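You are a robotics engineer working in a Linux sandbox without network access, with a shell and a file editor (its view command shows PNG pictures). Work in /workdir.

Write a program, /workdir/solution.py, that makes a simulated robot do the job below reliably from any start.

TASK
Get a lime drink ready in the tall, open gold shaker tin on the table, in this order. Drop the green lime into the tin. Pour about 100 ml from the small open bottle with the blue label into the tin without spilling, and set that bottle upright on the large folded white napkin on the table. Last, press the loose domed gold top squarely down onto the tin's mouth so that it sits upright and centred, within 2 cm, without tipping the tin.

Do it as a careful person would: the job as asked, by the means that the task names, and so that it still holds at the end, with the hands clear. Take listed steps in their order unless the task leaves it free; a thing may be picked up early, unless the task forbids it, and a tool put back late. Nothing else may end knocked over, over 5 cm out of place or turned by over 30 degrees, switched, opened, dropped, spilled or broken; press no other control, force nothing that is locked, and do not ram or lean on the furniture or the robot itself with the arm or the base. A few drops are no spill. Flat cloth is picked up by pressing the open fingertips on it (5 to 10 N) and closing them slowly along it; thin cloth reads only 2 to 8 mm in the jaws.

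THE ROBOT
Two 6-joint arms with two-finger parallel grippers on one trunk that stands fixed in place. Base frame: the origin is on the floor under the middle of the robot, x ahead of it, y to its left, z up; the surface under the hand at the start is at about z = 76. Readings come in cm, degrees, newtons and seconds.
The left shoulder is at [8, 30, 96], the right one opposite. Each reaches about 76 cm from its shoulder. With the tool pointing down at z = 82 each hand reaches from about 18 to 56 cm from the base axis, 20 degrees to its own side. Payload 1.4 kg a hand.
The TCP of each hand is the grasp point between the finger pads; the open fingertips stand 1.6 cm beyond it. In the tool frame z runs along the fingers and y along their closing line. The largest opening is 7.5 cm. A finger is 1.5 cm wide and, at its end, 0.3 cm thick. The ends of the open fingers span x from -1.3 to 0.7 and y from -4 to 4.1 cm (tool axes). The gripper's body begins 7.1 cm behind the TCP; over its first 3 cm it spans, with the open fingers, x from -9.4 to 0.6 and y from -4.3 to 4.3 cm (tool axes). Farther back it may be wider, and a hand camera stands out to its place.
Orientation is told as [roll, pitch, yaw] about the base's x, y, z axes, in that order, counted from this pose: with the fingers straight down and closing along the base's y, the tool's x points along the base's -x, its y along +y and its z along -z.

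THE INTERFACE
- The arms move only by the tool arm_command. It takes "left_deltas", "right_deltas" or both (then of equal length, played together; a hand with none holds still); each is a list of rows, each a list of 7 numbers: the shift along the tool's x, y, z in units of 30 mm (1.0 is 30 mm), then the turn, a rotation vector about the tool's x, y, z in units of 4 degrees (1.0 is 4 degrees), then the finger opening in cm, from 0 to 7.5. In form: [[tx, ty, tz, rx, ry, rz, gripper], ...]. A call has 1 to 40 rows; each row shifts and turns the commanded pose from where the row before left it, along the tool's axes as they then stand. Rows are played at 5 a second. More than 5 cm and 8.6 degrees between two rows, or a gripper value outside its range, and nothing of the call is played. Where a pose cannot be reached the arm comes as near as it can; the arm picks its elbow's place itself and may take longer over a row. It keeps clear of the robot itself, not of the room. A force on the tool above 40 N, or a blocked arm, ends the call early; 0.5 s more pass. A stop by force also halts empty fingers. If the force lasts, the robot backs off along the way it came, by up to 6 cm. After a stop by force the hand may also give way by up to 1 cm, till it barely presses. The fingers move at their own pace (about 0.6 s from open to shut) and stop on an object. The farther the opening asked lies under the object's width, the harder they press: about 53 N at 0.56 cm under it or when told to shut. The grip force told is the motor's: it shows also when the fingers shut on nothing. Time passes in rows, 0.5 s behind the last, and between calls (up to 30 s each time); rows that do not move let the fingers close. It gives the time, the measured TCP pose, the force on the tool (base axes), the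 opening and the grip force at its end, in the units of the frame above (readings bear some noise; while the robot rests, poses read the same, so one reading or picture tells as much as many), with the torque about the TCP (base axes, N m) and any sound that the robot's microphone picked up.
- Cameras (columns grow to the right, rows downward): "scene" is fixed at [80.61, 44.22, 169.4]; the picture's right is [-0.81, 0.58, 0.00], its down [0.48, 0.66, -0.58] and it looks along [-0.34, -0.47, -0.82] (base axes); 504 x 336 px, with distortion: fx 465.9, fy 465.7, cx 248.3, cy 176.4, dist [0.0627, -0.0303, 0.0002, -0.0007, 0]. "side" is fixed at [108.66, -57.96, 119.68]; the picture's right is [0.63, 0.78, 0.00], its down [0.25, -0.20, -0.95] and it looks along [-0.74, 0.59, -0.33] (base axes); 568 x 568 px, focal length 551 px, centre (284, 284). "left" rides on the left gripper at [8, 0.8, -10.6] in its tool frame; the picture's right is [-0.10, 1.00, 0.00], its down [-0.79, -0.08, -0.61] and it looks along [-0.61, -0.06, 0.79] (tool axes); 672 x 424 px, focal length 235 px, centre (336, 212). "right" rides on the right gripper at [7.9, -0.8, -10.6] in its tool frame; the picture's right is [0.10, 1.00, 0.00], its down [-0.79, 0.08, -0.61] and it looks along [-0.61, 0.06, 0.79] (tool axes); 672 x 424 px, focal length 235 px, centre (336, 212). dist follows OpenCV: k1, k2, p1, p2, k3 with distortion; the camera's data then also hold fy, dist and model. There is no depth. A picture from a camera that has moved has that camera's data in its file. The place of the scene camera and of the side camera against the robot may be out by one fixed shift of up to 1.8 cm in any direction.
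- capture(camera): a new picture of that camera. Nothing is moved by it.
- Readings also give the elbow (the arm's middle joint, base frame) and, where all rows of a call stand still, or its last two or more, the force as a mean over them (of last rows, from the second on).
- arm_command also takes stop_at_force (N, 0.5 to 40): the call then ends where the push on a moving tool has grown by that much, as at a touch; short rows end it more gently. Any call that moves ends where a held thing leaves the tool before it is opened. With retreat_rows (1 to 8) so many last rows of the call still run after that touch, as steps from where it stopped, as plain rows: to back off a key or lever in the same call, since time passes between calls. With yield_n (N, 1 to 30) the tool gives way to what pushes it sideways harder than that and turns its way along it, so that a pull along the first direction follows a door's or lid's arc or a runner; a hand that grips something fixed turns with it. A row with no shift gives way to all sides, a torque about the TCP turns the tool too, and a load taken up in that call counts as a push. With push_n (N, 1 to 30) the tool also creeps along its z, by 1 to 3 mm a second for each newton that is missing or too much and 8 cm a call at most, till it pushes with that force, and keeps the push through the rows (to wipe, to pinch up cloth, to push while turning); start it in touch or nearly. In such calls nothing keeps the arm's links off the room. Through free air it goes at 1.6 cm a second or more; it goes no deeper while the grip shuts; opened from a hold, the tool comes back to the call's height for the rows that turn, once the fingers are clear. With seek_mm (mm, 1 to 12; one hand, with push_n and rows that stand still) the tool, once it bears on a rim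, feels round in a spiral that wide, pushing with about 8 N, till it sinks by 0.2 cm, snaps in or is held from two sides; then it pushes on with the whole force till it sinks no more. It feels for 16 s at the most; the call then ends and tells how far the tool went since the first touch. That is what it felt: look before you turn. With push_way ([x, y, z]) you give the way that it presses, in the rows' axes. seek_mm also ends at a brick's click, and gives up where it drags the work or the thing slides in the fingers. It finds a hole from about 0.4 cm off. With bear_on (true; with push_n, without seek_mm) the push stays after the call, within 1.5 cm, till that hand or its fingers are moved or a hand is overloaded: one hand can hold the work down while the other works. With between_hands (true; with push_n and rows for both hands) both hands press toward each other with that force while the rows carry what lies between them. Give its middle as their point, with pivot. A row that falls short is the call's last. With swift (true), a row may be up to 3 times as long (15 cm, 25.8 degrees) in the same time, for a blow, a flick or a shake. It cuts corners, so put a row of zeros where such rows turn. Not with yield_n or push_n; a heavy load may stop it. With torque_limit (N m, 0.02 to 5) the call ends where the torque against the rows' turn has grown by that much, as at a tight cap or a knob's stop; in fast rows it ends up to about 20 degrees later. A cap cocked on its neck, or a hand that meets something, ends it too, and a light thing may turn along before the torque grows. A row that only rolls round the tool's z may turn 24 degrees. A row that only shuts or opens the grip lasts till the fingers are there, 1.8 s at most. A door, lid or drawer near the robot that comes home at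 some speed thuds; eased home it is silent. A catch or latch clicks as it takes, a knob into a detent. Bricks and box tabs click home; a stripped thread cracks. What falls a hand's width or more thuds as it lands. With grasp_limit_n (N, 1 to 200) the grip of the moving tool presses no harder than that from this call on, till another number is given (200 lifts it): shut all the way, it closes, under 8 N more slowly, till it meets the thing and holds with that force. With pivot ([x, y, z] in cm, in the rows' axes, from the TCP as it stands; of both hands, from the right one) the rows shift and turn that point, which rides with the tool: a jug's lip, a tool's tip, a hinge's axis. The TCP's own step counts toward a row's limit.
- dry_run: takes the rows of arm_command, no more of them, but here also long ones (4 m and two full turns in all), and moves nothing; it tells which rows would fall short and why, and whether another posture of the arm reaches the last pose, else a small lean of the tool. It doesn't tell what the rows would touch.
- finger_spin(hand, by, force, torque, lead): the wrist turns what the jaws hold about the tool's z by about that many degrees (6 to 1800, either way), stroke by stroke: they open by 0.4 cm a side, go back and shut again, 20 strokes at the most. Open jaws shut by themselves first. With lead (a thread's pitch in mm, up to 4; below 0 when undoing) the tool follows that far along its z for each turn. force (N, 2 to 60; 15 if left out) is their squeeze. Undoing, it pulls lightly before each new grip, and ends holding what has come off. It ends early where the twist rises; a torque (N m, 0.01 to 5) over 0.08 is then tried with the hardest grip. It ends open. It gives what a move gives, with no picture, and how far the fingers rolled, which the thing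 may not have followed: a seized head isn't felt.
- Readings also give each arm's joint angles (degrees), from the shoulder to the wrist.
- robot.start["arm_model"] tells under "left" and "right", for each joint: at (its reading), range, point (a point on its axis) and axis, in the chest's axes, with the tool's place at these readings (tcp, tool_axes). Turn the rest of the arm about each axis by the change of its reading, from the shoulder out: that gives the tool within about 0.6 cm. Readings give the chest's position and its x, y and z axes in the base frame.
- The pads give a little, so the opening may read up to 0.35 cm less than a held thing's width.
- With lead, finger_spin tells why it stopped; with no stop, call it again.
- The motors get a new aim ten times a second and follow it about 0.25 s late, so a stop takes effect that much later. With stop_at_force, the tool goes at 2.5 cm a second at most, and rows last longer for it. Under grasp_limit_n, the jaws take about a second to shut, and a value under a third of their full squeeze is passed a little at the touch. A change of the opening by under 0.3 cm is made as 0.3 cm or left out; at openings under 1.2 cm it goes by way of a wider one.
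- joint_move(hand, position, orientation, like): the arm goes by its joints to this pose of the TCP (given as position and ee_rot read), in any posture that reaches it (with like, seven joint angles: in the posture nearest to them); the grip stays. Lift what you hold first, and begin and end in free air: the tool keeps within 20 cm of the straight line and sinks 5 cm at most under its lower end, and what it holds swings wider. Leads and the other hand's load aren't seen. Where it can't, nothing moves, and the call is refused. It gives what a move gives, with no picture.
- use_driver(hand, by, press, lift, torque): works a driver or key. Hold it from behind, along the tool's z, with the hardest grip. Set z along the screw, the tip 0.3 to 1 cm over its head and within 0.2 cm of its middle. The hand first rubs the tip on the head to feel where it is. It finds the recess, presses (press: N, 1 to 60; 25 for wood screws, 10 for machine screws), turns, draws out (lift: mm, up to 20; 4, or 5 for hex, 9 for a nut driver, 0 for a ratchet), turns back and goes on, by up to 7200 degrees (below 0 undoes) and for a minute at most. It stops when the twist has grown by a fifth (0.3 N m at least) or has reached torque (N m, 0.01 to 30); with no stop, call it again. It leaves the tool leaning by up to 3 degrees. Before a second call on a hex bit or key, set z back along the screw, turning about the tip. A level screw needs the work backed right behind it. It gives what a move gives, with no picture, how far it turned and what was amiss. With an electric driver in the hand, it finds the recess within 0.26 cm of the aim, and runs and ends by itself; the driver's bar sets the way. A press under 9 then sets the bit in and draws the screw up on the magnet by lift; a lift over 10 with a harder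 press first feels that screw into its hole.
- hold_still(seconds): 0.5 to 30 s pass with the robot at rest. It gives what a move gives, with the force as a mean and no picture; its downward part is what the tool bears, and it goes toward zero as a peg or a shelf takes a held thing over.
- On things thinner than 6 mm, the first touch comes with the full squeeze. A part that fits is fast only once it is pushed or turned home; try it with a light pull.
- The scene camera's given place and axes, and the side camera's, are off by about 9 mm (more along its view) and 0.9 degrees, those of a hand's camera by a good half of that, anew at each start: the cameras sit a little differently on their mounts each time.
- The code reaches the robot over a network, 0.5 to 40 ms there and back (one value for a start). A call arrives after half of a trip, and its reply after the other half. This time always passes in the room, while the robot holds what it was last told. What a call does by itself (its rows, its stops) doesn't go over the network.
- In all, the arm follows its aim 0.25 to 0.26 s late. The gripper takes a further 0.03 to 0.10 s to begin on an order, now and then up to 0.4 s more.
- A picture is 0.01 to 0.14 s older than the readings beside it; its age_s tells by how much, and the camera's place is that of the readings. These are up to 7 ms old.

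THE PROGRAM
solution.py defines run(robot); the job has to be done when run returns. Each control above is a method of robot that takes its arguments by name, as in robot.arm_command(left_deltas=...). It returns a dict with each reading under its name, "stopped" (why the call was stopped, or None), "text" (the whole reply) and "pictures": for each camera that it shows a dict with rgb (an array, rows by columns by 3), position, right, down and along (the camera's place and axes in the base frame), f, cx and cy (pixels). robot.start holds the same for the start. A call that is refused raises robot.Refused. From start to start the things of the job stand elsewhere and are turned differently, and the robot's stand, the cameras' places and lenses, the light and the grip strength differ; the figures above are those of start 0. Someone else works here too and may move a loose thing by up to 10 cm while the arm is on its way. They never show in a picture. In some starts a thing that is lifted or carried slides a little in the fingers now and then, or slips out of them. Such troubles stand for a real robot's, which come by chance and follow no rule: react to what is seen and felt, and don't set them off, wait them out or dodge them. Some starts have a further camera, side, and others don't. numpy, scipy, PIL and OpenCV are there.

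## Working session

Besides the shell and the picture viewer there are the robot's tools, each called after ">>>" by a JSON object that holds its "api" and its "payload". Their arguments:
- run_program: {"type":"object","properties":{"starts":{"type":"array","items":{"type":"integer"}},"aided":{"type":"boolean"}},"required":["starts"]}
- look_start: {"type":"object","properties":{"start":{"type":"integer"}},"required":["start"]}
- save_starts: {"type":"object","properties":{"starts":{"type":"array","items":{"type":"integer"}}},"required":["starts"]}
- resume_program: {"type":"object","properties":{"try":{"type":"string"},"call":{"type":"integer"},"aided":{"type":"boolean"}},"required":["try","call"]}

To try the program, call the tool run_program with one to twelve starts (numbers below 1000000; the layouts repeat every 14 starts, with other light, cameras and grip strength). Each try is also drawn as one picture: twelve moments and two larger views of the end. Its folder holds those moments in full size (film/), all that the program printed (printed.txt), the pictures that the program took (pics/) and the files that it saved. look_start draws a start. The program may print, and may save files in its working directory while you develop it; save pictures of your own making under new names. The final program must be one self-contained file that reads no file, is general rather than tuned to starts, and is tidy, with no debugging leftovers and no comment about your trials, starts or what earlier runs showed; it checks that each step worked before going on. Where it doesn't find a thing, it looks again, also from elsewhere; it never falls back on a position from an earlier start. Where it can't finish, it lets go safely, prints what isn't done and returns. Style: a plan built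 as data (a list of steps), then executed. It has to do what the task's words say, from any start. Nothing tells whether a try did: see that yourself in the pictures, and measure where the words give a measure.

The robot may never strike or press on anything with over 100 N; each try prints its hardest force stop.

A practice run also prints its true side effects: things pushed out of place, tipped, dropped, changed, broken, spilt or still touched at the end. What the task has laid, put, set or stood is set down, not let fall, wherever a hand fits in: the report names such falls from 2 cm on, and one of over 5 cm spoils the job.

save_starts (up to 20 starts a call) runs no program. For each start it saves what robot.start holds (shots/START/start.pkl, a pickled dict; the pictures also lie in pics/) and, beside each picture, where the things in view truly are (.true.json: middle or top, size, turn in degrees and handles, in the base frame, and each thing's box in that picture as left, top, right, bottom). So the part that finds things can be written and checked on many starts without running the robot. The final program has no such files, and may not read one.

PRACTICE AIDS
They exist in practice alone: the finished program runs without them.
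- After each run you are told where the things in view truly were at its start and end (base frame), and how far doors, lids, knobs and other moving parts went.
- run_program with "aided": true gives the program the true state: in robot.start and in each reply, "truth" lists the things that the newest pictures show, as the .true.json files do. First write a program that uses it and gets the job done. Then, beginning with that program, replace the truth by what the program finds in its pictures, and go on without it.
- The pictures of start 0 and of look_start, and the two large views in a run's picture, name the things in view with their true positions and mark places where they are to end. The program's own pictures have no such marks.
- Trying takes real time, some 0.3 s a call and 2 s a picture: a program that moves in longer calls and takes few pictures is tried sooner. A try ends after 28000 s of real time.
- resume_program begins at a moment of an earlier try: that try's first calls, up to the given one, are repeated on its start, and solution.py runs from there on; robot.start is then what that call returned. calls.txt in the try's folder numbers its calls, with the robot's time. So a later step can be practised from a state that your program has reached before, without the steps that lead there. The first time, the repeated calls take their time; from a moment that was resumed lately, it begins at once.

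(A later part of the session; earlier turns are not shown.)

View /workdir/out/m1.png

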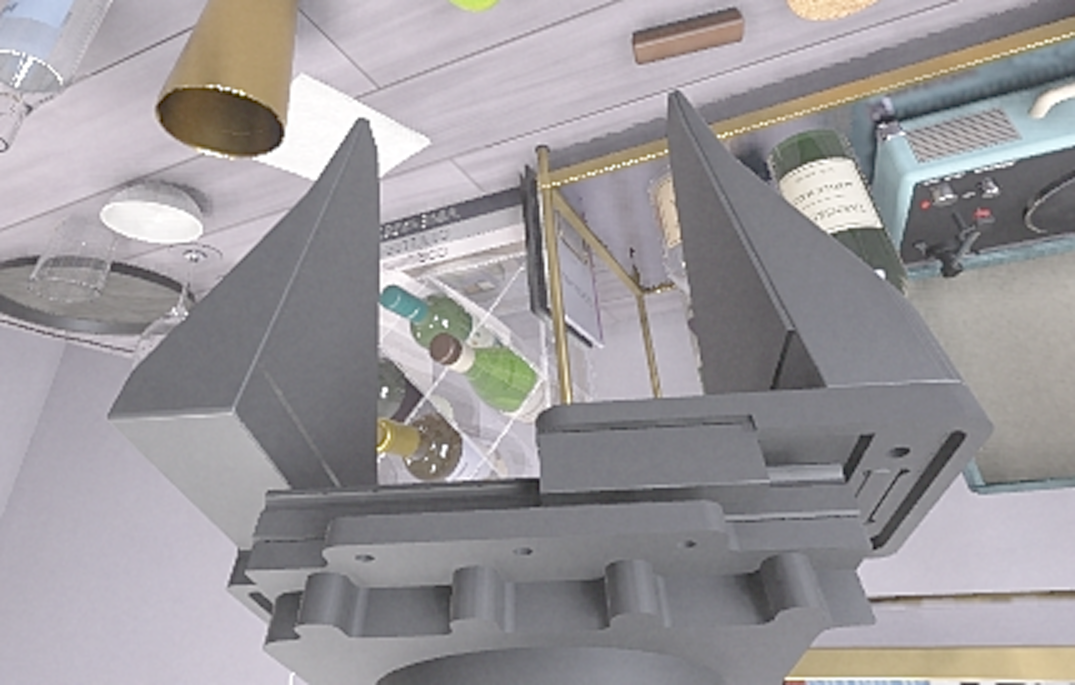

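```bash
cd /workdir && wc -l src/*.py dev/dbg.py && cat src/a_head.py src/b_arm.py src/c_things.py
```

```text
  113 src/a_head.py
  146 src/b_arm.py
   73 src/c_things.py
  248 src/d_vision.py
  149 src/e_scene.py
  150 src/f_motion.py
  261 src/g_skills.py
  175 src/h_job.py
   56 dev/dbg.py
 1371 total
"""Get a lime drink ready: lime into the tin, 100 ml of soda after it, bottle onto the napkin, top onto the tin.

Things are found by fitting their known shapes to the pictures.  The same fits correct the arms' joint
offsets and the cameras' mounts, so that every move is planned in true coordinates.  The amount poured is
measured from the liquid's surface in the bottle.  Lengths are in cm, angles in degrees unless noted,
poses are 4 x 4 matrices.
"""
import itertools
from dataclasses import dataclass, field
from functools import lru_cache

import cv2
import numpy as np
from scipy.linalg import block_diag
from scipy.spatial.distance import cdist
from scipy.spatial.transform import Rotation
import pickle, time  #DBG

TABLE_Z = 76.0
X, Y, Z = np.eye(3)


class Trouble(Exception):
    """A step did not work; it may be tried again."""


class Hopeless(Exception):
    """A step did not work, and trying again would do harm."""


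# ---------------------------------------------------------------------------------------------- geometry

def pose(turn=None, place=(0, 0, 0)):
    matrix = np.eye(4)
    if turn is not None:
        matrix[:3, :3] = turn
    matrix[:3, 3] = place
    return matrix


def turned(vector):
    """Rotation matrix of a rotation vector in degrees."""
    return cv2.Rodrigues(np.radians(np.asarray(vector, float)))[0]


def turn_of(matrix):
    """Rotation vector in degrees of a rotation matrix or a pose."""
    return Rotation.from_matrix(matrix[..., :3, :3]).as_rotvec(degrees=True)


def nudge(change, about=np.zeros(3)):
    """The motion that turns by change[:3] about a point and then shifts by change[3:]."""
    turn = turned(change[:3])
    return pose(turn, about - turn @ about + change[3:])


def change_between(start, end):
    """The turn and shift, in the axes of one pose, that lead to another."""
    step = np.linalg.inv(start) @ end
    return np.r_[turn_of(step), step[:3, 3]]


def turning(axes, about, frame):
    """How a frame turns and shifts, in its own axes, per degree about each of these axes."""
    return np.c_[axes @ frame[:3, :3], np.radians(np.cross(axes, frame[:3, 3] - about)) @ frame[:3, :3]]


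def nudging(pivot, frame):
    """How a frame turns and shifts, in its own axes, per unit of a nudge in the axes of another."""
    axes = pivot[:3, :3].T
    return np.vstack([turning(axes, pivot[:3, 3], frame), np.c_[np.zeros((3, 3)), axes @ frame[:3, :3]]])


def moved(matrix, points):
    return np.asarray(points) @ matrix[:3, :3].T + matrix[:3, 3]


def shifted(matrix, by):
    return pose(place=by) @ matrix


def unit(vectors):
    return vectors / (np.linalg.norm(vectors, axis=-1, keepdims=True) + 1e-12)


def heading(vector):
    return np.degrees(np.arctan2(vector[1], vector[0]))


def level(azimuth):
    """The level unit vector with this heading."""
    return turned(Z * azimuth) @ X


def lean_of(matrix):
    """Angle between a thing's axis and the vertical."""
    return np.degrees(np.arccos(np.clip(matrix[2, 2], -1, 1)))


def aimed(azimuth, dip, roll=0.0):
    """Tool axes with the fingers pointing along a heading and so far below the horizon."""
    return turned(Z * azimuth) @ turned(Y * (90 + dip)) @ turned(Z * roll)


def line(start, end, spacing=1.5):
    """Poses on the straight way from one pose to another, without the first."""
    turn = turn_of(start[:3, :3].T @ end[:3, :3])
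    shift = end[:3, 3] - start[:3, 3]
    count = int(max(np.linalg.norm(shift) / spacing, np.linalg.norm(turn) / (3 * spacing))) + 1
    return np.array([pose(start[:3, :3] @ turned(turn * k), start[:3, 3] + shift * k)
                     for k in np.arange(1, count + 1) / count])


# ---------------------------------------------------------------------------------------------- the arms

FULL_OPENING = 7.5
FINGERTIPS = np.array([0.0, 0.0, 1.6])
JOINT_STIFFNESS = np.array([80.0, 80.0, 80.0, 10.0, 10.0, 10.0])      # N m per radian
HOME = np.array([20.0, 0.0, 80.0, 85.0, 0.0, 0.0])
# Likely size of an arm's errors: six joint offsets, its foot's tilt and shift, its camera's turn and shift.
ARM_DOUBT = np.array([0.6, 0.5, 0.6, 3.0, 2.0, 2.0] + [0.2, 0.2, 0.01] + [0.35] * 3 + [0.4] * 3 + [0.5] * 3)


def camera_pose(picture):
    u, _, v = np.linalg.svd(np.array([picture["right"], picture["down"], picture["along"]], float).T)
    return pose(u @ v, picture["position"])


def read_pose(reading, hand):
    turn = Rotation.from_euler("xyz", reading[hand + "_ee_rot"], degrees=True).as_matrix()
    return pose(turn @ aimed(0, 90), reading[hand + "_position"])


class Arm:
    """One arm's geometry, the errors found in it, and what it holds.

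    Joint values are base swing, shoulder, elbow, wrist pitch, wrist yaw and roll, as the motors read them.
    """

    def __init__(self, hand, start):
        model = start["arm_model"][hand]
        points = np.array(model["point"]) + start["chest position"]
        foot, shoulder, elbow, wrist = points[[0, 1, 3, 4]]
        tool = read_pose(start, hand)
        self.hand = hand
        self.inward = -np.sign(foot[1])
        self.foot = np.array([foot[0], foot[1], shoulder[2]])
        self.shoulder = np.linalg.norm((shoulder - foot)[:2])
        self.upper, self.fore = np.linalg.norm(elbow - shoulder), np.linalg.norm(wrist - elbow)
        bend = np.degrees(np.arccos(unit(elbow - shoulder) @ unit(wrist - elbow)))
        self.crook = model["at"][3] - bend
        self.link = 7.4
        self.tcp = np.array([4.42, 0.0, 16.6])
        ranges = np.array(model["range"])[[1, 3, 4, 5, 6]] - np.array([0, 0, 0, 90, 0])[:, None]
        self.limits = np.vstack([[-100, 100], ranges])
        self.limits[2, 0] = self.crook + 10
        self.rated_mount = np.linalg.inv(tool) @ camera_pose(start["pictures"][hand])
        self.rest = self.inverse(tool)
        self.home = HOME * [self.inward, 1, 1, 1, 1, 1]
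        self.set_errors(np.zeros(len(ARM_DOUBT)))
        self.command = tool                 # the pose that the motors were last told
        self.target = self.rest             # the joint values that this was meant to give
        self.joints = self.rest             # the joint values last read
        self.trim = np.zeros(6)             # what is added to a target against friction and sag
        self.load = np.zeros(3)             # the force that the tool is expected to bear ...
        self.load_point = np.zeros(3)       # ... at this point of the tool
        self.grip = self.opening = FULL_OPENING
        self.held = None
        self.tint = None                    # the table's colour in this arm's camera

    def chain(self, joints):
        """Tool poses, joint axes and points on the axes of an arm without errors."""
        swing, shoulder, elbow, pitch, yaw, roll = np.radians(np.moveaxis(joints, -1, 0))[..., None]
        out = np.cos(swing) * X + np.sin(swing) * Y
        across = np.cos(swing) * Y - np.sin(swing) * X

        def leaning(angle):
            return np.sin(angle) * out + np.cos(angle) * Z

        at_shoulder = self.foot + self.shoulder * out
        at_elbow = at_shoulder + self.upper * leaning(shoulder)
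        at_pitch = at_elbow + self.fore * leaning(shoulder + elbow - np.radians(self.crook))
        ahead, under = leaning(shoulder + elbow + pitch), leaning(shoulder + elbow + pitch + np.pi / 2)
        at_yaw = at_pitch + self.link * ahead
        along = np.cos(yaw) * ahead + np.sin(yaw) * across
        side = np.cos(yaw) * across - np.sin(yaw) * ahead
        tool = np.zeros(out.shape[:-1] + (4, 4))
        tool[..., :3, :3] = np.stack([np.cos(roll) * under + np.sin(roll) * side,
                                      np.cos(roll) * side - np.sin(roll) * under, along], -1)
        tool[..., :3, 3] = at_yaw + tool[..., :3, :3] @ self.tcp
        tool[..., 3, 3] = 1
        axes = np.stack([Z + 0 * out, across, across, across, -under, along], -2)
        points = np.stack([self.foot + 0 * out, at_shoulder, at_elbow, at_pitch, at_yaw, at_yaw], -2)
        return tool, axes, points

    def inverse(self, tool):
        """Joint values for tool poses of an arm without errors; NaN out of reach."""
        def dot(a, b):
            return (a * b).sum(-1)

        along = tool[..., :3, 2]
        at_yaw = tool[..., :3, 3] - tool[..., :3, :3] @ self.tcp - self.foot
        out = unit(at_yaw * [1, 1, 0])
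        across = np.cross(Z, out)
        ahead = unit(along - dot(along, across)[..., None] * across)
        wrist = at_yaw - self.link * ahead - self.shoulder * out
        cosine = (dot(wrist, wrist) - self.upper ** 2 - self.fore ** 2) / (2 * self.upper * self.fore)
        bend = np.arccos(np.where(np.abs(cosine) <= 1, cosine, np.nan))
        shoulder = (np.arctan2(dot(wrist, out), wrist[..., 2])
                    - np.arctan2(self.fore * np.sin(bend), self.upper + self.fore * np.cos(bend)))
        elbow = bend + np.radians(self.crook)
        pitch = (np.arctan2(dot(ahead, out), ahead[..., 2]) - shoulder - elbow + np.pi) % (2 * np.pi) - np.pi
        under = np.cross(across, ahead)
        roll = np.arctan2(dot(tool[..., :3, 0], np.cross(along, under)), dot(tool[..., :3, 0], under))
        return np.degrees(np.stack([np.arctan2(out[..., 1], out[..., 0]), shoulder, elbow, pitch,
                                    np.arcsin(np.clip(dot(along, across), -1, 1)), roll], -1))

    def set_errors(self, errors):
        """The joint offsets are counted so that they turn the tool at its rest pose without shifting it."""
        self.errors = errors
        drift = (self.chain(self.rest + errors[:6])[0] - self.chain(self.rest)[0])[:3, 3]
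        self.stand = shifted(nudge(errors[6:12], self.foot), -drift)
        self.mount = nudge(errors[12:], FINGERTIPS) @ self.rated_mount

    def tool(self, joints=None):
        """Where the tool truly is at these joint values, by default at the present ones."""
        return self.stand @ self.chain((self.joints if joints is None else joints) + self.errors[:6])[0]

    def solve(self, tool):
        """The joint values at which the tool truly has these poses."""
        return self.inverse(np.linalg.inv(self.stand) @ tool) - self.errors[:6]

    def slopes(self, frame):
        """How a frame that rides with the camera would move with each of the errors."""
        tool, axes, points = self.chain(self.joints + self.errors[:6])
        rest, rest_axes, rest_points = self.chain(self.rest + self.errors[:6])
        drift = np.radians(np.cross(rest_axes, rest[:3, 3] - rest_points)) @ frame[:3, :3]
        return np.vstack([turning(axes, moved(self.stand, points), frame) - np.c_[np.zeros((6, 3)), drift],
                          nudging(pose(place=self.foot), frame),
                          nudging(self.stand @ tool @ pose(place=FINGERTIPS), frame)])

    def sag(self, joints):
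        """How far the soft joints give way under the expected load."""
        tool, axes, points = self.chain(joints)
        lever = (tool[..., :3, :3] @ self.load_point + tool[..., :3, 3])[..., None, :] - points
        return np.degrees((np.cross(lever, self.load) * axes).sum(-1) / 100 / JOINT_STIFFNESS)

    def slack(self, joints):
        """The least room that any joint has left to its limit; very low out of reach."""
        room = np.minimum(joints - self.limits[:, 0], self.limits[:, 1] - joints).min(-1)
        return np.nan_to_num(room, nan=-90.0)

    def looking(self, eye, spot, roll=0.0):
        """The tool pose that has the camera at a place, and a spot in the free part of its picture."""
        sight = np.asarray(spot, float) - eye
        turn = aimed(heading(sight), np.degrees(np.arcsin(-unit(sight)[2]))) @ turned(Z * roll) @ turned(Y * 20)
        return pose(turn, eye - turn @ self.mount[:3, 3])


# ---------------------------------------------------------------------------------------------- the things

def lathed(*profile):
    """Points on the rings (radius, height) of a turned body."""
    around = np.exp(2j * np.pi * np.arange(48) / 48)
    return np.vstack([np.c_[r * around.real, r * around.imag, np.full(48, z)] for r, z in profile])


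@dataclass(frozen=True, eq=False)
class Shape:
    """A kind of thing, standing on the origin."""
    parts: tuple            # clouds of points whose convex hulls make it up
    drums: tuple            # (radius, height) of upright cylinders that enclose it
    twist: float = 0.0      # how well, if at all, its outline shows how it is turned about its axis
    rings: tuple = ()       # for glass, (radius, height, faintness) of the lines that show within its outline

    @property
    def height(self):
        return max(part[:, 2].max() for part in self.parts)


BALL = lathed(*[(np.sin(a), 1 - np.cos(a)) for a in np.linspace(0.05, np.pi - 0.05, 17)])
SHAPES = {
    "tin": Shape((lathed((2.95, 0), (3.06, 0.15), (3.08, 0.8), (4.17, 14.1), (4.13, 14.2)),),
                 ((4.2, 14.2),)),
    "top": Shape((lathed((4.0, 0), (4.0, 0.9)),
                  lathed((4.24, 0.9), (4.26, 1.1), (4.08, 2.2), (3.76, 3.25), (3.15, 4.35), (2.5, 5.15), (2.0, 5.7)),
                  lathed((2.25, 5.7), (2.25, 8.65), (2.05, 9.0), (1.2, 9.26), (0.1, 9.33))),
                 ((4.3, 3.3), (3.5, 5.0), (2.3, 9.3))),
    "lime": Shape((BALL * [2.9, 2.4, 2.3],), ((2.9, 4.6),), twist=15.0),
    "bottle": Shape((lathed((2.68, 0.1), (2.68, 9.6), (2.35, 10.7), (1.45, 12.8)), lathed((1.18, 12.8), (1.18, 16.2))),
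                    ((2.7, 11.5), (1.6, 16.2)),
                    rings=((1.15, 16.25, 2), (1.15, 13.1, 2), (2.7, 7.4, 3), (2.7, 2.4, 4), (2.6, 0.8, 3))),
    "napkin": Shape((np.array(list(itertools.product((-8.2, 8.2), (-8.2, 8.2), (0, 0.4)))),), (), twist=1.0),
}


@dataclass(eq=False)
class Thing:
    """A thing for as long as it stays in one place: in the base frame, or in the tool frame of its holder."""
    kind: str
    place: np.ndarray
    holder: Arm = None

    def pose(self):
        return self.holder.tool() @ self.place if self.holder else self.place


def gripper_balls(opening):
    """Balls (x, y, z, radius) in the tool frame that fill the hand and its camera."""
    finger = [(-0.2, 0.2, 0.8, 0.9), (-0.8, 0.6, -1.3, 1.4), (-1.3, 1.1, -3.8, 1.8), (-4.0, 1.1, -4.4, 1.8),
              (-1.0, 1.3, -6.2, 1.8), (-4.4, 1.3, -6.2, 1.8), (-7.8, 1.3, -6.1, 1.8)]
    fingers = [(x, side * (opening / 2 + y), z, r) for side in (-1, 1) for x, y, z, r in finger]
    plate = [(x, y, -8.4, 1.8) for x in (-1.0, -4.4, -7.8) for y in (-2.7, 0, 2.7)]
    motors = [(-4.4, 0, z, 3.2) for z in (-11, -14, -17)]
    camera = [(1.0, 0, -13.0, 1.5), (4.5, 0, -12.5, 1.6), (8.8, 0, -11.7, 2.1)]
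    return np.array(fingers + plate + motors + camera)


def arm_balls(arm, joints, opening=None, bare=False):
    """Middles and radii of balls that fill an arm from its elbow on, and unless bare what it holds."""
    balls = gripper_balls(arm.opening if opening is None else opening)
    if arm.held and not bare:
        fill = [(0, 0, z, r) for r, height in SHAPES[arm.held.kind].drums
                for z in np.linspace(min(r, height / 2), max(height - r, height / 2), 4)]
        balls = np.vstack([balls, np.c_[moved(arm.held.place, np.array(fill)[:, :3]), np.array(fill)[:, 3]]])
    tool, axes, points = arm.chain(joints + arm.errors[:6])
    hand = balls[:, :3] @ np.swapaxes(tool[..., :3, :3], -1, -2) + tool[..., None, :3, 3]
    elbow, pitch, yaw = (points[..., k, :] for k in (2, 3, 4))
    links = [elbow + (pitch - elbow) * k for k in np.linspace(0, 1, 6)]
    links += [yaw + axes[..., 4, :] * 6.5, (pitch + yaw) / 2 + axes[..., 4, :] * 5]
    middles = np.concatenate([hand, np.stack(links, -2)], -2)
    return moved(arm.stand, middles), np.r_[balls[:, 3], np.full(len(links), 4.0)]
```

```bash
cd /workdir && cat src/d_vision.py
```

```text
# ---------------------------------------------------------------------------------------------- seeing

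WORK_AREA = ((24.0, 88.0), (-48.0, 48.0))
FAINT_EDGE = 0.012      # change of log colour per pixel that half counts as an edge
EDGE_DOUBT = 0.3        # pixels by which blur may move a whole outline in or out


def sample(image, pixels):
    """Values of a picture between its pixels."""
    flat = pixels.reshape(-1, 2).astype(np.float32)
    padded = np.resize(flat, (len(flat) // 512 + 1, 512, 2))
    values = cv2.remap(image, padded, None, cv2.INTER_LINEAR, borderMode=cv2.BORDER_REPLICATE)
    return values.reshape(-1, *image.shape[2:])[:len(flat)].reshape(pixels.shape[:-1] + image.shape[2:])


def ramp(values, low, high):
    return np.clip((values - low) / (high - low), 0, 1)


@dataclass
class Sighting:
    """What one picture tells of a thing's pose: a quadratic cost around the pose that was fitted."""
    kind: str
    seen: np.ndarray        # in the camera's frame
    curvature: np.ndarray
    slope: np.ndarray
    support: float          # the share of the outline that the picture bears out
    match: float            # the same, of that part of the outline which nothing hides


class View:
    """A picture of a hand's camera, and the search for known shapes in it."""

    def __init__(self, picture, arm, arms):
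        self.camera = arm.tool() @ arm.mount
        self.focus, self.centre = picture["f"], np.array([picture["cx"], picture["cy"]]) - 0.5
        self.colour = cv2.GaussianBlur(picture["rgb"].astype(np.float32), (0, 0), 0.7)
        self.size = np.array(self.colour.shape[1::-1])
        self.arm_depth = self.depth_of_arms(arms)
        self.depth = self.arm_depth
        logs = np.log(self.colour + 8)
        if arm.tint is None:
            arm.tint = self.table_tint(logs)
        red, green, blue = np.moveaxis(logs - arm.tint, -1, 0)
        warm, greenish = (red + green) / 2 - blue, cv2.GaussianBlur(green - red, (0, 0), 0.8)
        plain = 1 - ramp(warm, 0.2, 0.4)
        gold = (1 - plain) * ramp(greenish, 0.08, 0.0)
        self.cue = {"tin": gold, "top": gold, "lime": (1 - plain) * ramp(greenish, 0.02, 0.1),
                    "napkin": 2.5 * green + 2 * plain * warm, "bottle": 14 * plain * greenish.clip(0, 0.12)}
        layers = np.dstack([(red + green + blue) / 3, 2 * (red - green), 1.2 * (blue - green)]).astype(np.float32)
        across, down = (cv2.Sobel(layers, -1, *way, scale=1 / 8) for way in ((1, 0), (0, 1)))
        grain = np.dstack([(across ** 2 - down ** 2).sum(2), (2 * across * down).sum(2)])
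        self.grain = [cv2.GaussianBlur(grain, (0, 0), blur) for blur in (0.6, 1.0, 1.5)]

    def depth_of_arms(self, arms):
        """For a coarse grid of pixels, how far off an arm blocks the view."""
        grid = np.stack(np.meshgrid(*[np.arange(2, size, 4) for size in self.size]), -1)
        rays = unit(np.dstack([(grid - self.centre) / self.focus, np.ones(grid.shape[:2])])).astype(np.float32)
        depth = np.full(grid.shape[:2], np.inf, np.float32)
        for arm in arms:
            middles, radii = arm_balls(arm, arm.joints, bare=True)
            for middle, radius in zip(moved(np.linalg.inv(self.camera), middles), radii):
                distance = np.linalg.norm(middle)
                if distance > radius + 3.5:
                    depth[(rays @ middle > np.sqrt(distance ** 2 - radius ** 2)) & (depth > distance)] = distance
        return depth

    def table_tint(self, logs):
        """The table's colour in this camera, by which all colours are judged."""
        spots = np.array(list(itertools.product(range(35, 70), range(-35, 35), [TABLE_Z])))
        spots = moved(np.linalg.inv(self.camera), spots)
        return np.median(sample(logs, self.pixels(spots[self.shows(spots)])), 0)

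    def pixels(self, points):
        return points[..., :2] / np.maximum(points[..., 2:], 0.1) * self.focus + self.centre

    def shows(self, points):
        """Whether points in the camera's frame are in the picture with nothing known before them."""
        pixels = self.pixels(points)
        cells = np.clip(pixels, 0, self.size - 1).astype(int) // 4
        inside = ((pixels > 4) & (pixels < self.size - 5)).all(-1) & (points[..., 2] > 1)
        return inside & (np.linalg.norm(points, axis=-1) < self.depth[cells[..., 1], cells[..., 0]])

    def hide_behind(self, things, kind):
        """Take account of the things that may cover one of this kind, or blend with it."""
        self.depth = self.arm_depth.copy()
        for thing in things:
            seen = np.linalg.inv(self.camera) @ thing.pose()
            alike = self.cue[thing.kind] is self.cue[kind]
            if thing.kind in (kind, "napkin"):
                continue
            cover = np.zeros(self.depth.shape, np.uint8)
            for part in SHAPES[thing.kind].parts:
                points = moved(seen, part)
                pixels = self.pixels(points[points[:, 2] > 1]).clip(-2000, 2000)
                if len(pixels) > 2:
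                    cv2.fillConvexPoly(cover, cv2.convexHull((pixels / 4).astype(np.int32)), 1)
            distance = 0 if alike else np.linalg.norm(moved(seen, Z * SHAPES[thing.kind].height / 2))
            covered = cv2.dilate(cover, np.ones((3, 3))) > 0
            self.depth[covered] = np.minimum(self.depth[covered], distance)

    def outline(self, parts, seen, count=100):
        """Points of a shape that lie on its outline in the picture, and the outward directions there."""
        hulls = []
        for part in parts:
            points = moved(seen, part)
            part, points = part[points[:, 2] > 1], points[points[:, 2] > 1]
            if len(part) > 2:
                ring = cv2.convexHull(self.pixels(points).astype(np.float32), returnPoints=False)[:, 0]
                hulls.append((part[ring], self.pixels(points[ring])))
        sides = [np.roll(corners, -1, 0) - corners for _, corners in hulls]
        outward = [unit(side[:, ::-1] * [1, -1]) for side in sides]
        steps = [np.linalg.norm(np.roll(corners, -1, 0) - corners, axis=1) + 1e-9 for corners, _ in hulls]
        spacing = sum(step.sum() for step in steps) / count
        found = [np.zeros((0, 5))]
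        for number, (corners, _) in enumerate(hulls):
            ends = np.r_[0, np.cumsum(steps[number])]
            along = np.arange(spacing / 2, ends[-1], spacing)
            side = np.searchsorted(ends, along) - 1
            share = ((along - ends[side]) / steps[number][side])[:, None]
            points = corners[side] * (1 - share) + np.roll(corners, -1, 0)[side] * share
            beyond = self.pixels(moved(seen, points)) + 1.5 * outward[number][side]
            free = np.ones(len(points), bool)
            for (_, polygon), normals in zip(hulls, outward):
                free &= (beyond @ normals.T - (polygon * normals).sum(1)).max(1) > 1.0
            found.append(np.c_[points, outward[number][side]][free])
        found = np.vstack(found)
        return found[:, :3], found[:, 3:]

    def lines(self, kind, seen):
        """The outline of a thing, and the rings that show through glass."""
        found = [self.outline(SHAPES[kind].parts, seen)]
        for radius, height, faintness in SHAPES[kind].rings:
            points = lathed((radius, height))[::faintness]
            along = self.pixels(moved(seen, points + 0.01 * np.cross(Z, points))) - self.pixels(moved(seen, points))
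            found.append((points, unit(along[:, ::-1] * [1, -1])))
        return [np.vstack(part) for part in zip(*found)]

    def line_evidence(self, pixels, normals, blur=0):
        """From -1 to 1: whether there are lines or edges of any colour across these directions."""
        grain = sample(self.grain[blur], pixels)
        x, y = normals[..., 0], normals[..., 1]
        return (grain[..., 0] * (x * x - y * y) + grain[..., 1] * 2 * x * y) / (
            np.hypot(grain[..., 0], grain[..., 1]) + FAINT_EDGE ** 2)

    def sweep(self, kind, seen, spread):
        """The pose within a spread at which a glass thing's lines agree best with the picture."""
        draws = np.random.default_rng(0).standard_normal((2000, 6)) @ np.linalg.cholesky(spread).T
        cost = np.linalg.inv(spread)
        best = np.zeros((1, 6))
        for width, blur, count in ((1.0, 2, 2000), (0.25, 1, 1000), (0.1, 0, 600)):
            points, normals = self.lines(kind, seen @ nudge(best[0]))
            changes = np.resize(best, (count, 6)) + width * draws[:count] * np.linspace(0.1, 1.2, count)[:, None]
            turns = Rotation.from_rotvec(changes[:, :3], degrees=True).as_matrix()
            placed = moved(seen, points @ np.swapaxes(turns, 1, 2) + changes[:, None, 3:])
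            shown = self.shows(placed)
            evidence = (self.line_evidence(self.pixels(placed), normals, blur) * shown).sum(1)
            oddness = (changes @ cost * changes).sum(1)
            scores = evidence / (shown.sum(1) + 0.2 * len(points)) - 0.002 * oddness - 0.02 * np.minimum(oddness / 2, 1)
            best = changes[np.argsort(-scores)[:count // 100]]
        return seen @ nudge(best[0])

    def contrast(self, kind, points, normals, margin):
        """For sets of outline points: how much more the inside looks like the thing than the outside does."""
        pixels, step = self.pixels(points), normals * (margin * self.focus / np.maximum(points[..., 2:], 5))
        cue, shown = self.cue[kind], self.shows(points)
        rise = np.clip(sample(cue, pixels - step) - sample(cue, pixels + step), -1, 1)
        return (rise * shown).sum(-1) / (shown.sum(-1) + 0.25 * shown.shape[-1] + 1e-9)

    def search(self, kind, area):
        """The likeliest places for a thing on a stretch of the table, the best first."""
        shape, from_base = SHAPES[kind], np.linalg.inv(self.camera)
        parts = shape.parts[:1] if kind == "bottle" else shape.parts
        offsets = np.array(list(itertools.product(np.arange(-3.6, 4, 0.8), np.arange(-3.6, 4, 0.8), [0])))
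        turns = {"napkin": range(0, 90, 10), "lime": range(0, 180, 45)}.get(kind, [0])
        found = []
        for x, y in itertools.product(*[np.arange(low + 4, high, 8) for low, high in area]):
            middle = moved(from_base, [x, y, TABLE_Z + shape.height / 2])
            if middle[2] < 5 or (np.abs(self.pixels(middle) - self.centre) > 0.6 * self.size).any():
                continue
            for turn in turns:
                place = pose(turned(Z * turn), (x, y, TABLE_Z))
                points, normals = self.outline(parts, from_base @ place, 48)
                points = moved(from_base @ place, points) + (offsets @ from_base[:3, :3].T)[:, None]
                scores = self.contrast(kind, points, normals, 1.2 if kind == "napkin" else 0.7)
                found.append((scores.max(), shifted(place, offsets[scores.argmax()])))
        best = []
        for score, place in sorted(found, key=lambda entry: -entry[0]):
            if score > 0.2 and all(np.linalg.norm(place[:3, 3] - other[:3, 3]) > 4 for other in best):
                best.append(place)
        return best[:3]

    def edges(self, kind, pixels, normals, reach):
        """How far along each normal the thing's edge lies, and whether there is one."""
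        steps = np.arange(-reach - 2, reach + 2.1, 0.5)
        if SHAPES[kind].rings:
            evidence = self.line_evidence(pixels[:, None] + normals[:, None] * steps[:, None], normals[:, None]).clip(0)
            weights = evidence ** 4 * np.exp(-0.5 * (steps / reach) ** 2) + 1e-9
            return weights @ steps / weights.sum(1), evidence[:, np.abs(steps) < 1].max(1) > 0.4
        cue = sample(self.cue[kind], pixels[:, None] + normals[:, None] * steps[:, None])
        fall, steps = cue[:, :-6] - cue[:, 6:], steps[3:-3]
        best = (fall.clip(None, 1.2) * np.exp(-0.4 * (steps / reach) ** 2)).argmax(1)
        offsets = steps[best]
        for _ in range(2):
            across = offsets[:, None] + np.arange(-3, 3.1, 0.25)
            colours = sample(self.colour, pixels[:, None] + normals[:, None] * across[..., None])
            colours = colours - colours[:, -5:-2].mean(1, keepdims=True)
            inside = colours[:, 2:5].mean(1, keepdims=True)
            share = (colours * inside).sum(-1) / ((inside ** 2).sum(-1) + 1e-6)
            offsets = offsets + share[:, 4:-4].clip(0, 1).sum(1) * 0.25 - 2.125
        return offsets, fall[np.arange(len(best)), best] > 0.25

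    def fit(self, kind, start, spread):
        """Fit a shape to the picture, from a pose in the base frame with so much spread (a covariance)."""
        first = seen = np.linalg.inv(self.camera) @ start
        reaches = (14, 10, 7, 5, 3, 2, 2)
        if SHAPES[kind].rings:
            seen, reaches = self.sweep(kind, seen, spread), (2, 2, 2)
        for reach in reaches:
            points, normals = self.lines(kind, seen)
            placed = moved(seen, points)
            shown = self.shows(placed)
            if shown.sum() < 0.25 * len(points) + 1:
                return None
            points, normals, placed = points[shown], normals[shown], placed[shown]
            offsets, found = self.edges(kind, self.pixels(placed), normals, reach)
            rise = np.c_[normals, -(normals * placed[:, :2]).sum(1) / placed[:, 2]] * self.focus / placed[:, 2:]
            rise = rise @ seen[:3, :3]
            slopes = np.c_[np.radians(np.cross(points, rise)), rise, np.ones(len(points))]
            noise, change = max(0.4, reach / 5), np.zeros(7)
            prior = np.linalg.inv(block_diag(spread, EDGE_DOUBT ** 2))
            drift = np.r_[change_between(first, seen), 0]
            for scale in (reach, 2 * noise, 1.5 * noise):
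                misses = offsets - slopes @ change
                weights = 0.15 * found / noise ** 2 / (1 + (misses / scale) ** 2) ** 2
                curvature, slope = slopes.T * weights @ slopes, -slopes.T @ (weights * offsets)
                change = np.linalg.solve(curvature + prior, -slope - prior @ drift)
            last, seen = seen, seen @ nudge(change[:6])
        fitting = (found & (np.abs(offsets - slopes @ change) < max(1.0, 0.09 * self.focus / placed[:, 2].mean()))).sum()
        if SHAPES[kind].rings:
            fitting = 1.45 * self.line_evidence(self.pixels(placed), normals).sum()
        flaws = np.diag(np.r_[0.2, 0.2, SHAPES[kind].twist, 0.02, 0.02, 0.02, EDGE_DOUBT] ** 2)
        if SHAPES[kind].rings:
            away = last[:3, 3] @ last[:3, :3]
            flaws[3:6, 3:6] += np.outer(away, away) * 0.03 ** 2 + np.eye(3) * 0.08 ** 2
        soften = np.linalg.inv(np.eye(7) + curvature @ flaws)
        return Sighting(kind, last, (soften @ curvature)[:6, :6], (soften @ slope)[:6],
                        fitting / len(shown), fitting / shown.sum())
```

```bash
cd /workdir && cat src/e_scene.py
```

```text
# ---------------------------------------------------------------------------------------------- keeping track

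SHOT_DOUBT = np.array([0.15] * 3 + [0.07] * 3)          # of the camera's pose in any one picture
ON_TABLE = np.array([0.05, 0.05, 0.05, 6.0, 6.0, 0.02])
IN_HAND = np.array([1.0, 5.0, 1.0, 0.8, 0.08, 0.8])


def doubt_of(thing):
    """How little is known of a thing's pose once it may have been moved."""
    doubt = (IN_HAND if thing.holder else ON_TABLE).copy()
    if SHAPES[thing.kind].twist:
        doubt[2] = 40
    return doubt


class Scene:
    """A Kalman filter over the arms' errors and the things' poses, fed with the hand cameras' pictures."""

    def __init__(self, rig):
        self.rig, self.things = rig, rig.things
        sizes = {**{hand: len(ARM_DOUBT) for hand in rig.arms}, **{kind: 6 for kind in SHAPES}, "shot": 6}
        ends = np.cumsum(list(sizes.values()))
        self.slots = {name: slice(end - size, end) for (name, size), end in zip(sizes.items(), ends)}
        self.spread = np.eye(ends[-1])
        for hand in rig.arms:
            self.renew(hand, ARM_DOUBT)

    def renew(self, name, doubt):
        slot = self.slots[name]
        self.spread[slot] = self.spread[:, slot] = 0
        self.spread[slot, slot] = np.diag(doubt ** 2)

    def loosen(self, name, doubt):
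        self.spread[self.slots[name], self.slots[name]] += np.diag(np.asarray(doubt) ** 2)

    def forget(self, kind):
        thing = self.things.pop(kind, None)
        if thing and thing.holder:
            thing.holder.held, thing.holder.load = None, np.zeros(3)

    def put(self, kind, place, holder=None, doubt=None):
        """Take a thing to be about here from now on."""
        self.forget(kind)
        thing = self.things[kind] = Thing(kind, place, holder)
        if holder:
            holder.held = thing
        self.renew(kind, doubt_of(thing) if doubt is None else np.asarray(doubt))

    def slopes(self, arm, thing):
        """How a thing would move before an arm's camera with each of the filter's unknowns."""
        frame = thing.pose()
        slopes = np.zeros((len(self.spread), 6))
        slopes[self.slots[thing.kind]] = nudging(thing.holder.tool() if thing.holder else pose(place=frame[:3, 3]), frame)
        slopes[self.slots[arm.hand]] = -arm.slopes(frame)
        if thing.holder:
            slopes[self.slots[thing.holder.hand]][:12] += thing.holder.slopes(frame)[:12]
        if thing.holder is not arm:
            slopes[self.slots["shot"]] = -nudging(arm.tool() @ arm.mount, frame)
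        return slopes

    def apply(self, change):
        for hand, arm in self.rig.arms.items():
            arm.set_errors(arm.errors + change[self.slots[hand]])
        for kind, thing in self.things.items():
            thing.place = nudge(change[self.slots[kind]], thing.place[:3, 3] * (not thing.holder)) @ thing.place

    def weigh(self, arm, sightings, spread, done):
        """The best further change, the spread after it, and how badly the sightings then fit."""
        curvature = np.linalg.inv(spread)
        slope, cost = curvature @ done, done @ curvature @ done
        camera = arm.tool() @ arm.mount
        for sighting in sightings:
            thing = self.things[sighting.kind]
            shot = nudge(done[self.slots["shot"]] * (thing.holder is not arm))
            miss = change_between(camera @ shot @ sighting.seen, thing.pose())
            slopes = self.slopes(arm, thing)
            curvature = curvature + slopes @ sighting.curvature @ slopes.T
            slope = slope + slopes @ (sighting.curvature @ miss + sighting.slope)
            cost += miss @ (sighting.curvature @ miss + 2 * sighting.slope)
        change = -np.linalg.solve(curvature, slope)
        return change, np.linalg.inv(curvature), cost + slope @ change

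    def absorb(self, arm, sightings):
        """Update the filter; a thing that fits badly counts as moved, and after that as mistaken."""
        def loosened(kind):
            extra = np.zeros(len(done))
            extra[self.slots[kind]] = doubt_of(self.things[kind]) ** 2
            return spread + np.diag(extra)

        spread, done = self.spread, np.zeros(len(self.spread))
        while sightings:
            cost = self.weigh(arm, sightings, spread, done)[2]
            options = [(12, sightings, loosened(sighting.kind), sighting.kind) for sighting in sightings]
            options += [(30, [s for s in sightings if s is not sighting], spread, sighting.kind) for sighting in sightings]
            costs = [price + self.weigh(arm, kept, wider, done)[2] for price, kept, wider, _ in options]
            if min(costs) > cost:
                break
            price, sightings, spread, kind = options[int(np.argmin(costs))]
            DEBUG.say("   ", "moved" if price < 20 else "dropped", kind, round(cost, 1), round(min(costs) - price, 1))  #DBG
        for _ in range(3):
            change, self.spread, self.cost = self.weigh(arm, sightings, spread, done)
            self.apply(change)
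            done += change
        return sightings

    def sight(self, view, arm, kind, place, support):
        """Fit a thing to a picture, starting from a place on the table or in its holder."""
        known = self.things.get(kind)
        thing = Thing(kind, place, known.holder if known else None)
        slopes = self.slopes(arm, thing)
        spread = self.spread.copy()
        slot = self.slots[kind]
        spread[slot] = spread[:, slot] = 0
        spread[slot, slot] = np.diag(np.minimum(doubt_of(thing), [9, 9, 30, 2, 2, 2]) ** 2)
        sighting = view.fit(kind, thing.pose(), slopes.T @ spread @ slopes + np.diag([0.5] * 3 + [0.2] * 3) ** 2)
        self.tried.append(sighting)  #DBG
        return sighting if sighting and sighting.support > support and sighting.match > (0.42 if kind == "bottle" else 0.6) else None

    def find(self, view, arm, kind):
        """Look for a thing where it was, and if it is not there, all around."""
        view.hide_behind(self.things.values(), kind)
        known = self.things.get(kind)
        if known and known.holder is arm and SHAPES[kind].rings:
            return None
        sighting = known and self.sight(view, arm, kind, known.place, 0.4)
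        if sighting and sighting.match > 0.7 or known and known.holder:
            return sighting
        area = [(middle - 12, middle + 12) for middle in known.place[:2, 3]] if known else WORK_AREA
        for place in view.search(kind, area):
            other = self.sight(view, arm, kind, place, 0.65)
            if other and (not sighting or other.support > sighting.support + 0.05):
                sighting = other
                if not known:
                    self.put(kind, place)
        return sighting

    def look(self, arm, kinds):
        """Take a picture with an arm's camera and learn from it; tells which things it showed."""
        view = View(self.rig.robot.capture(camera=arm.hand)["pictures"][arm.hand], arm, self.rig.arms.values())
        self.tried = []  #DBG
        self.loosen(arm.hand, 0.02 * ARM_DOUBT)
        seen = []
        for glass in (False, True):
            self.renew("shot", SHOT_DOUBT)
            sightings = [self.find(view, arm, kind) for kind in kinds if bool(SHAPES[kind].rings) == glass]
            seen += [sighting.kind for sighting in self.absorb(arm, [s for s in sightings if s])]
            view.camera = arm.tool() @ arm.mount
        DEBUG.look(self, view, arm, seen)  #DBG
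        return seen
```

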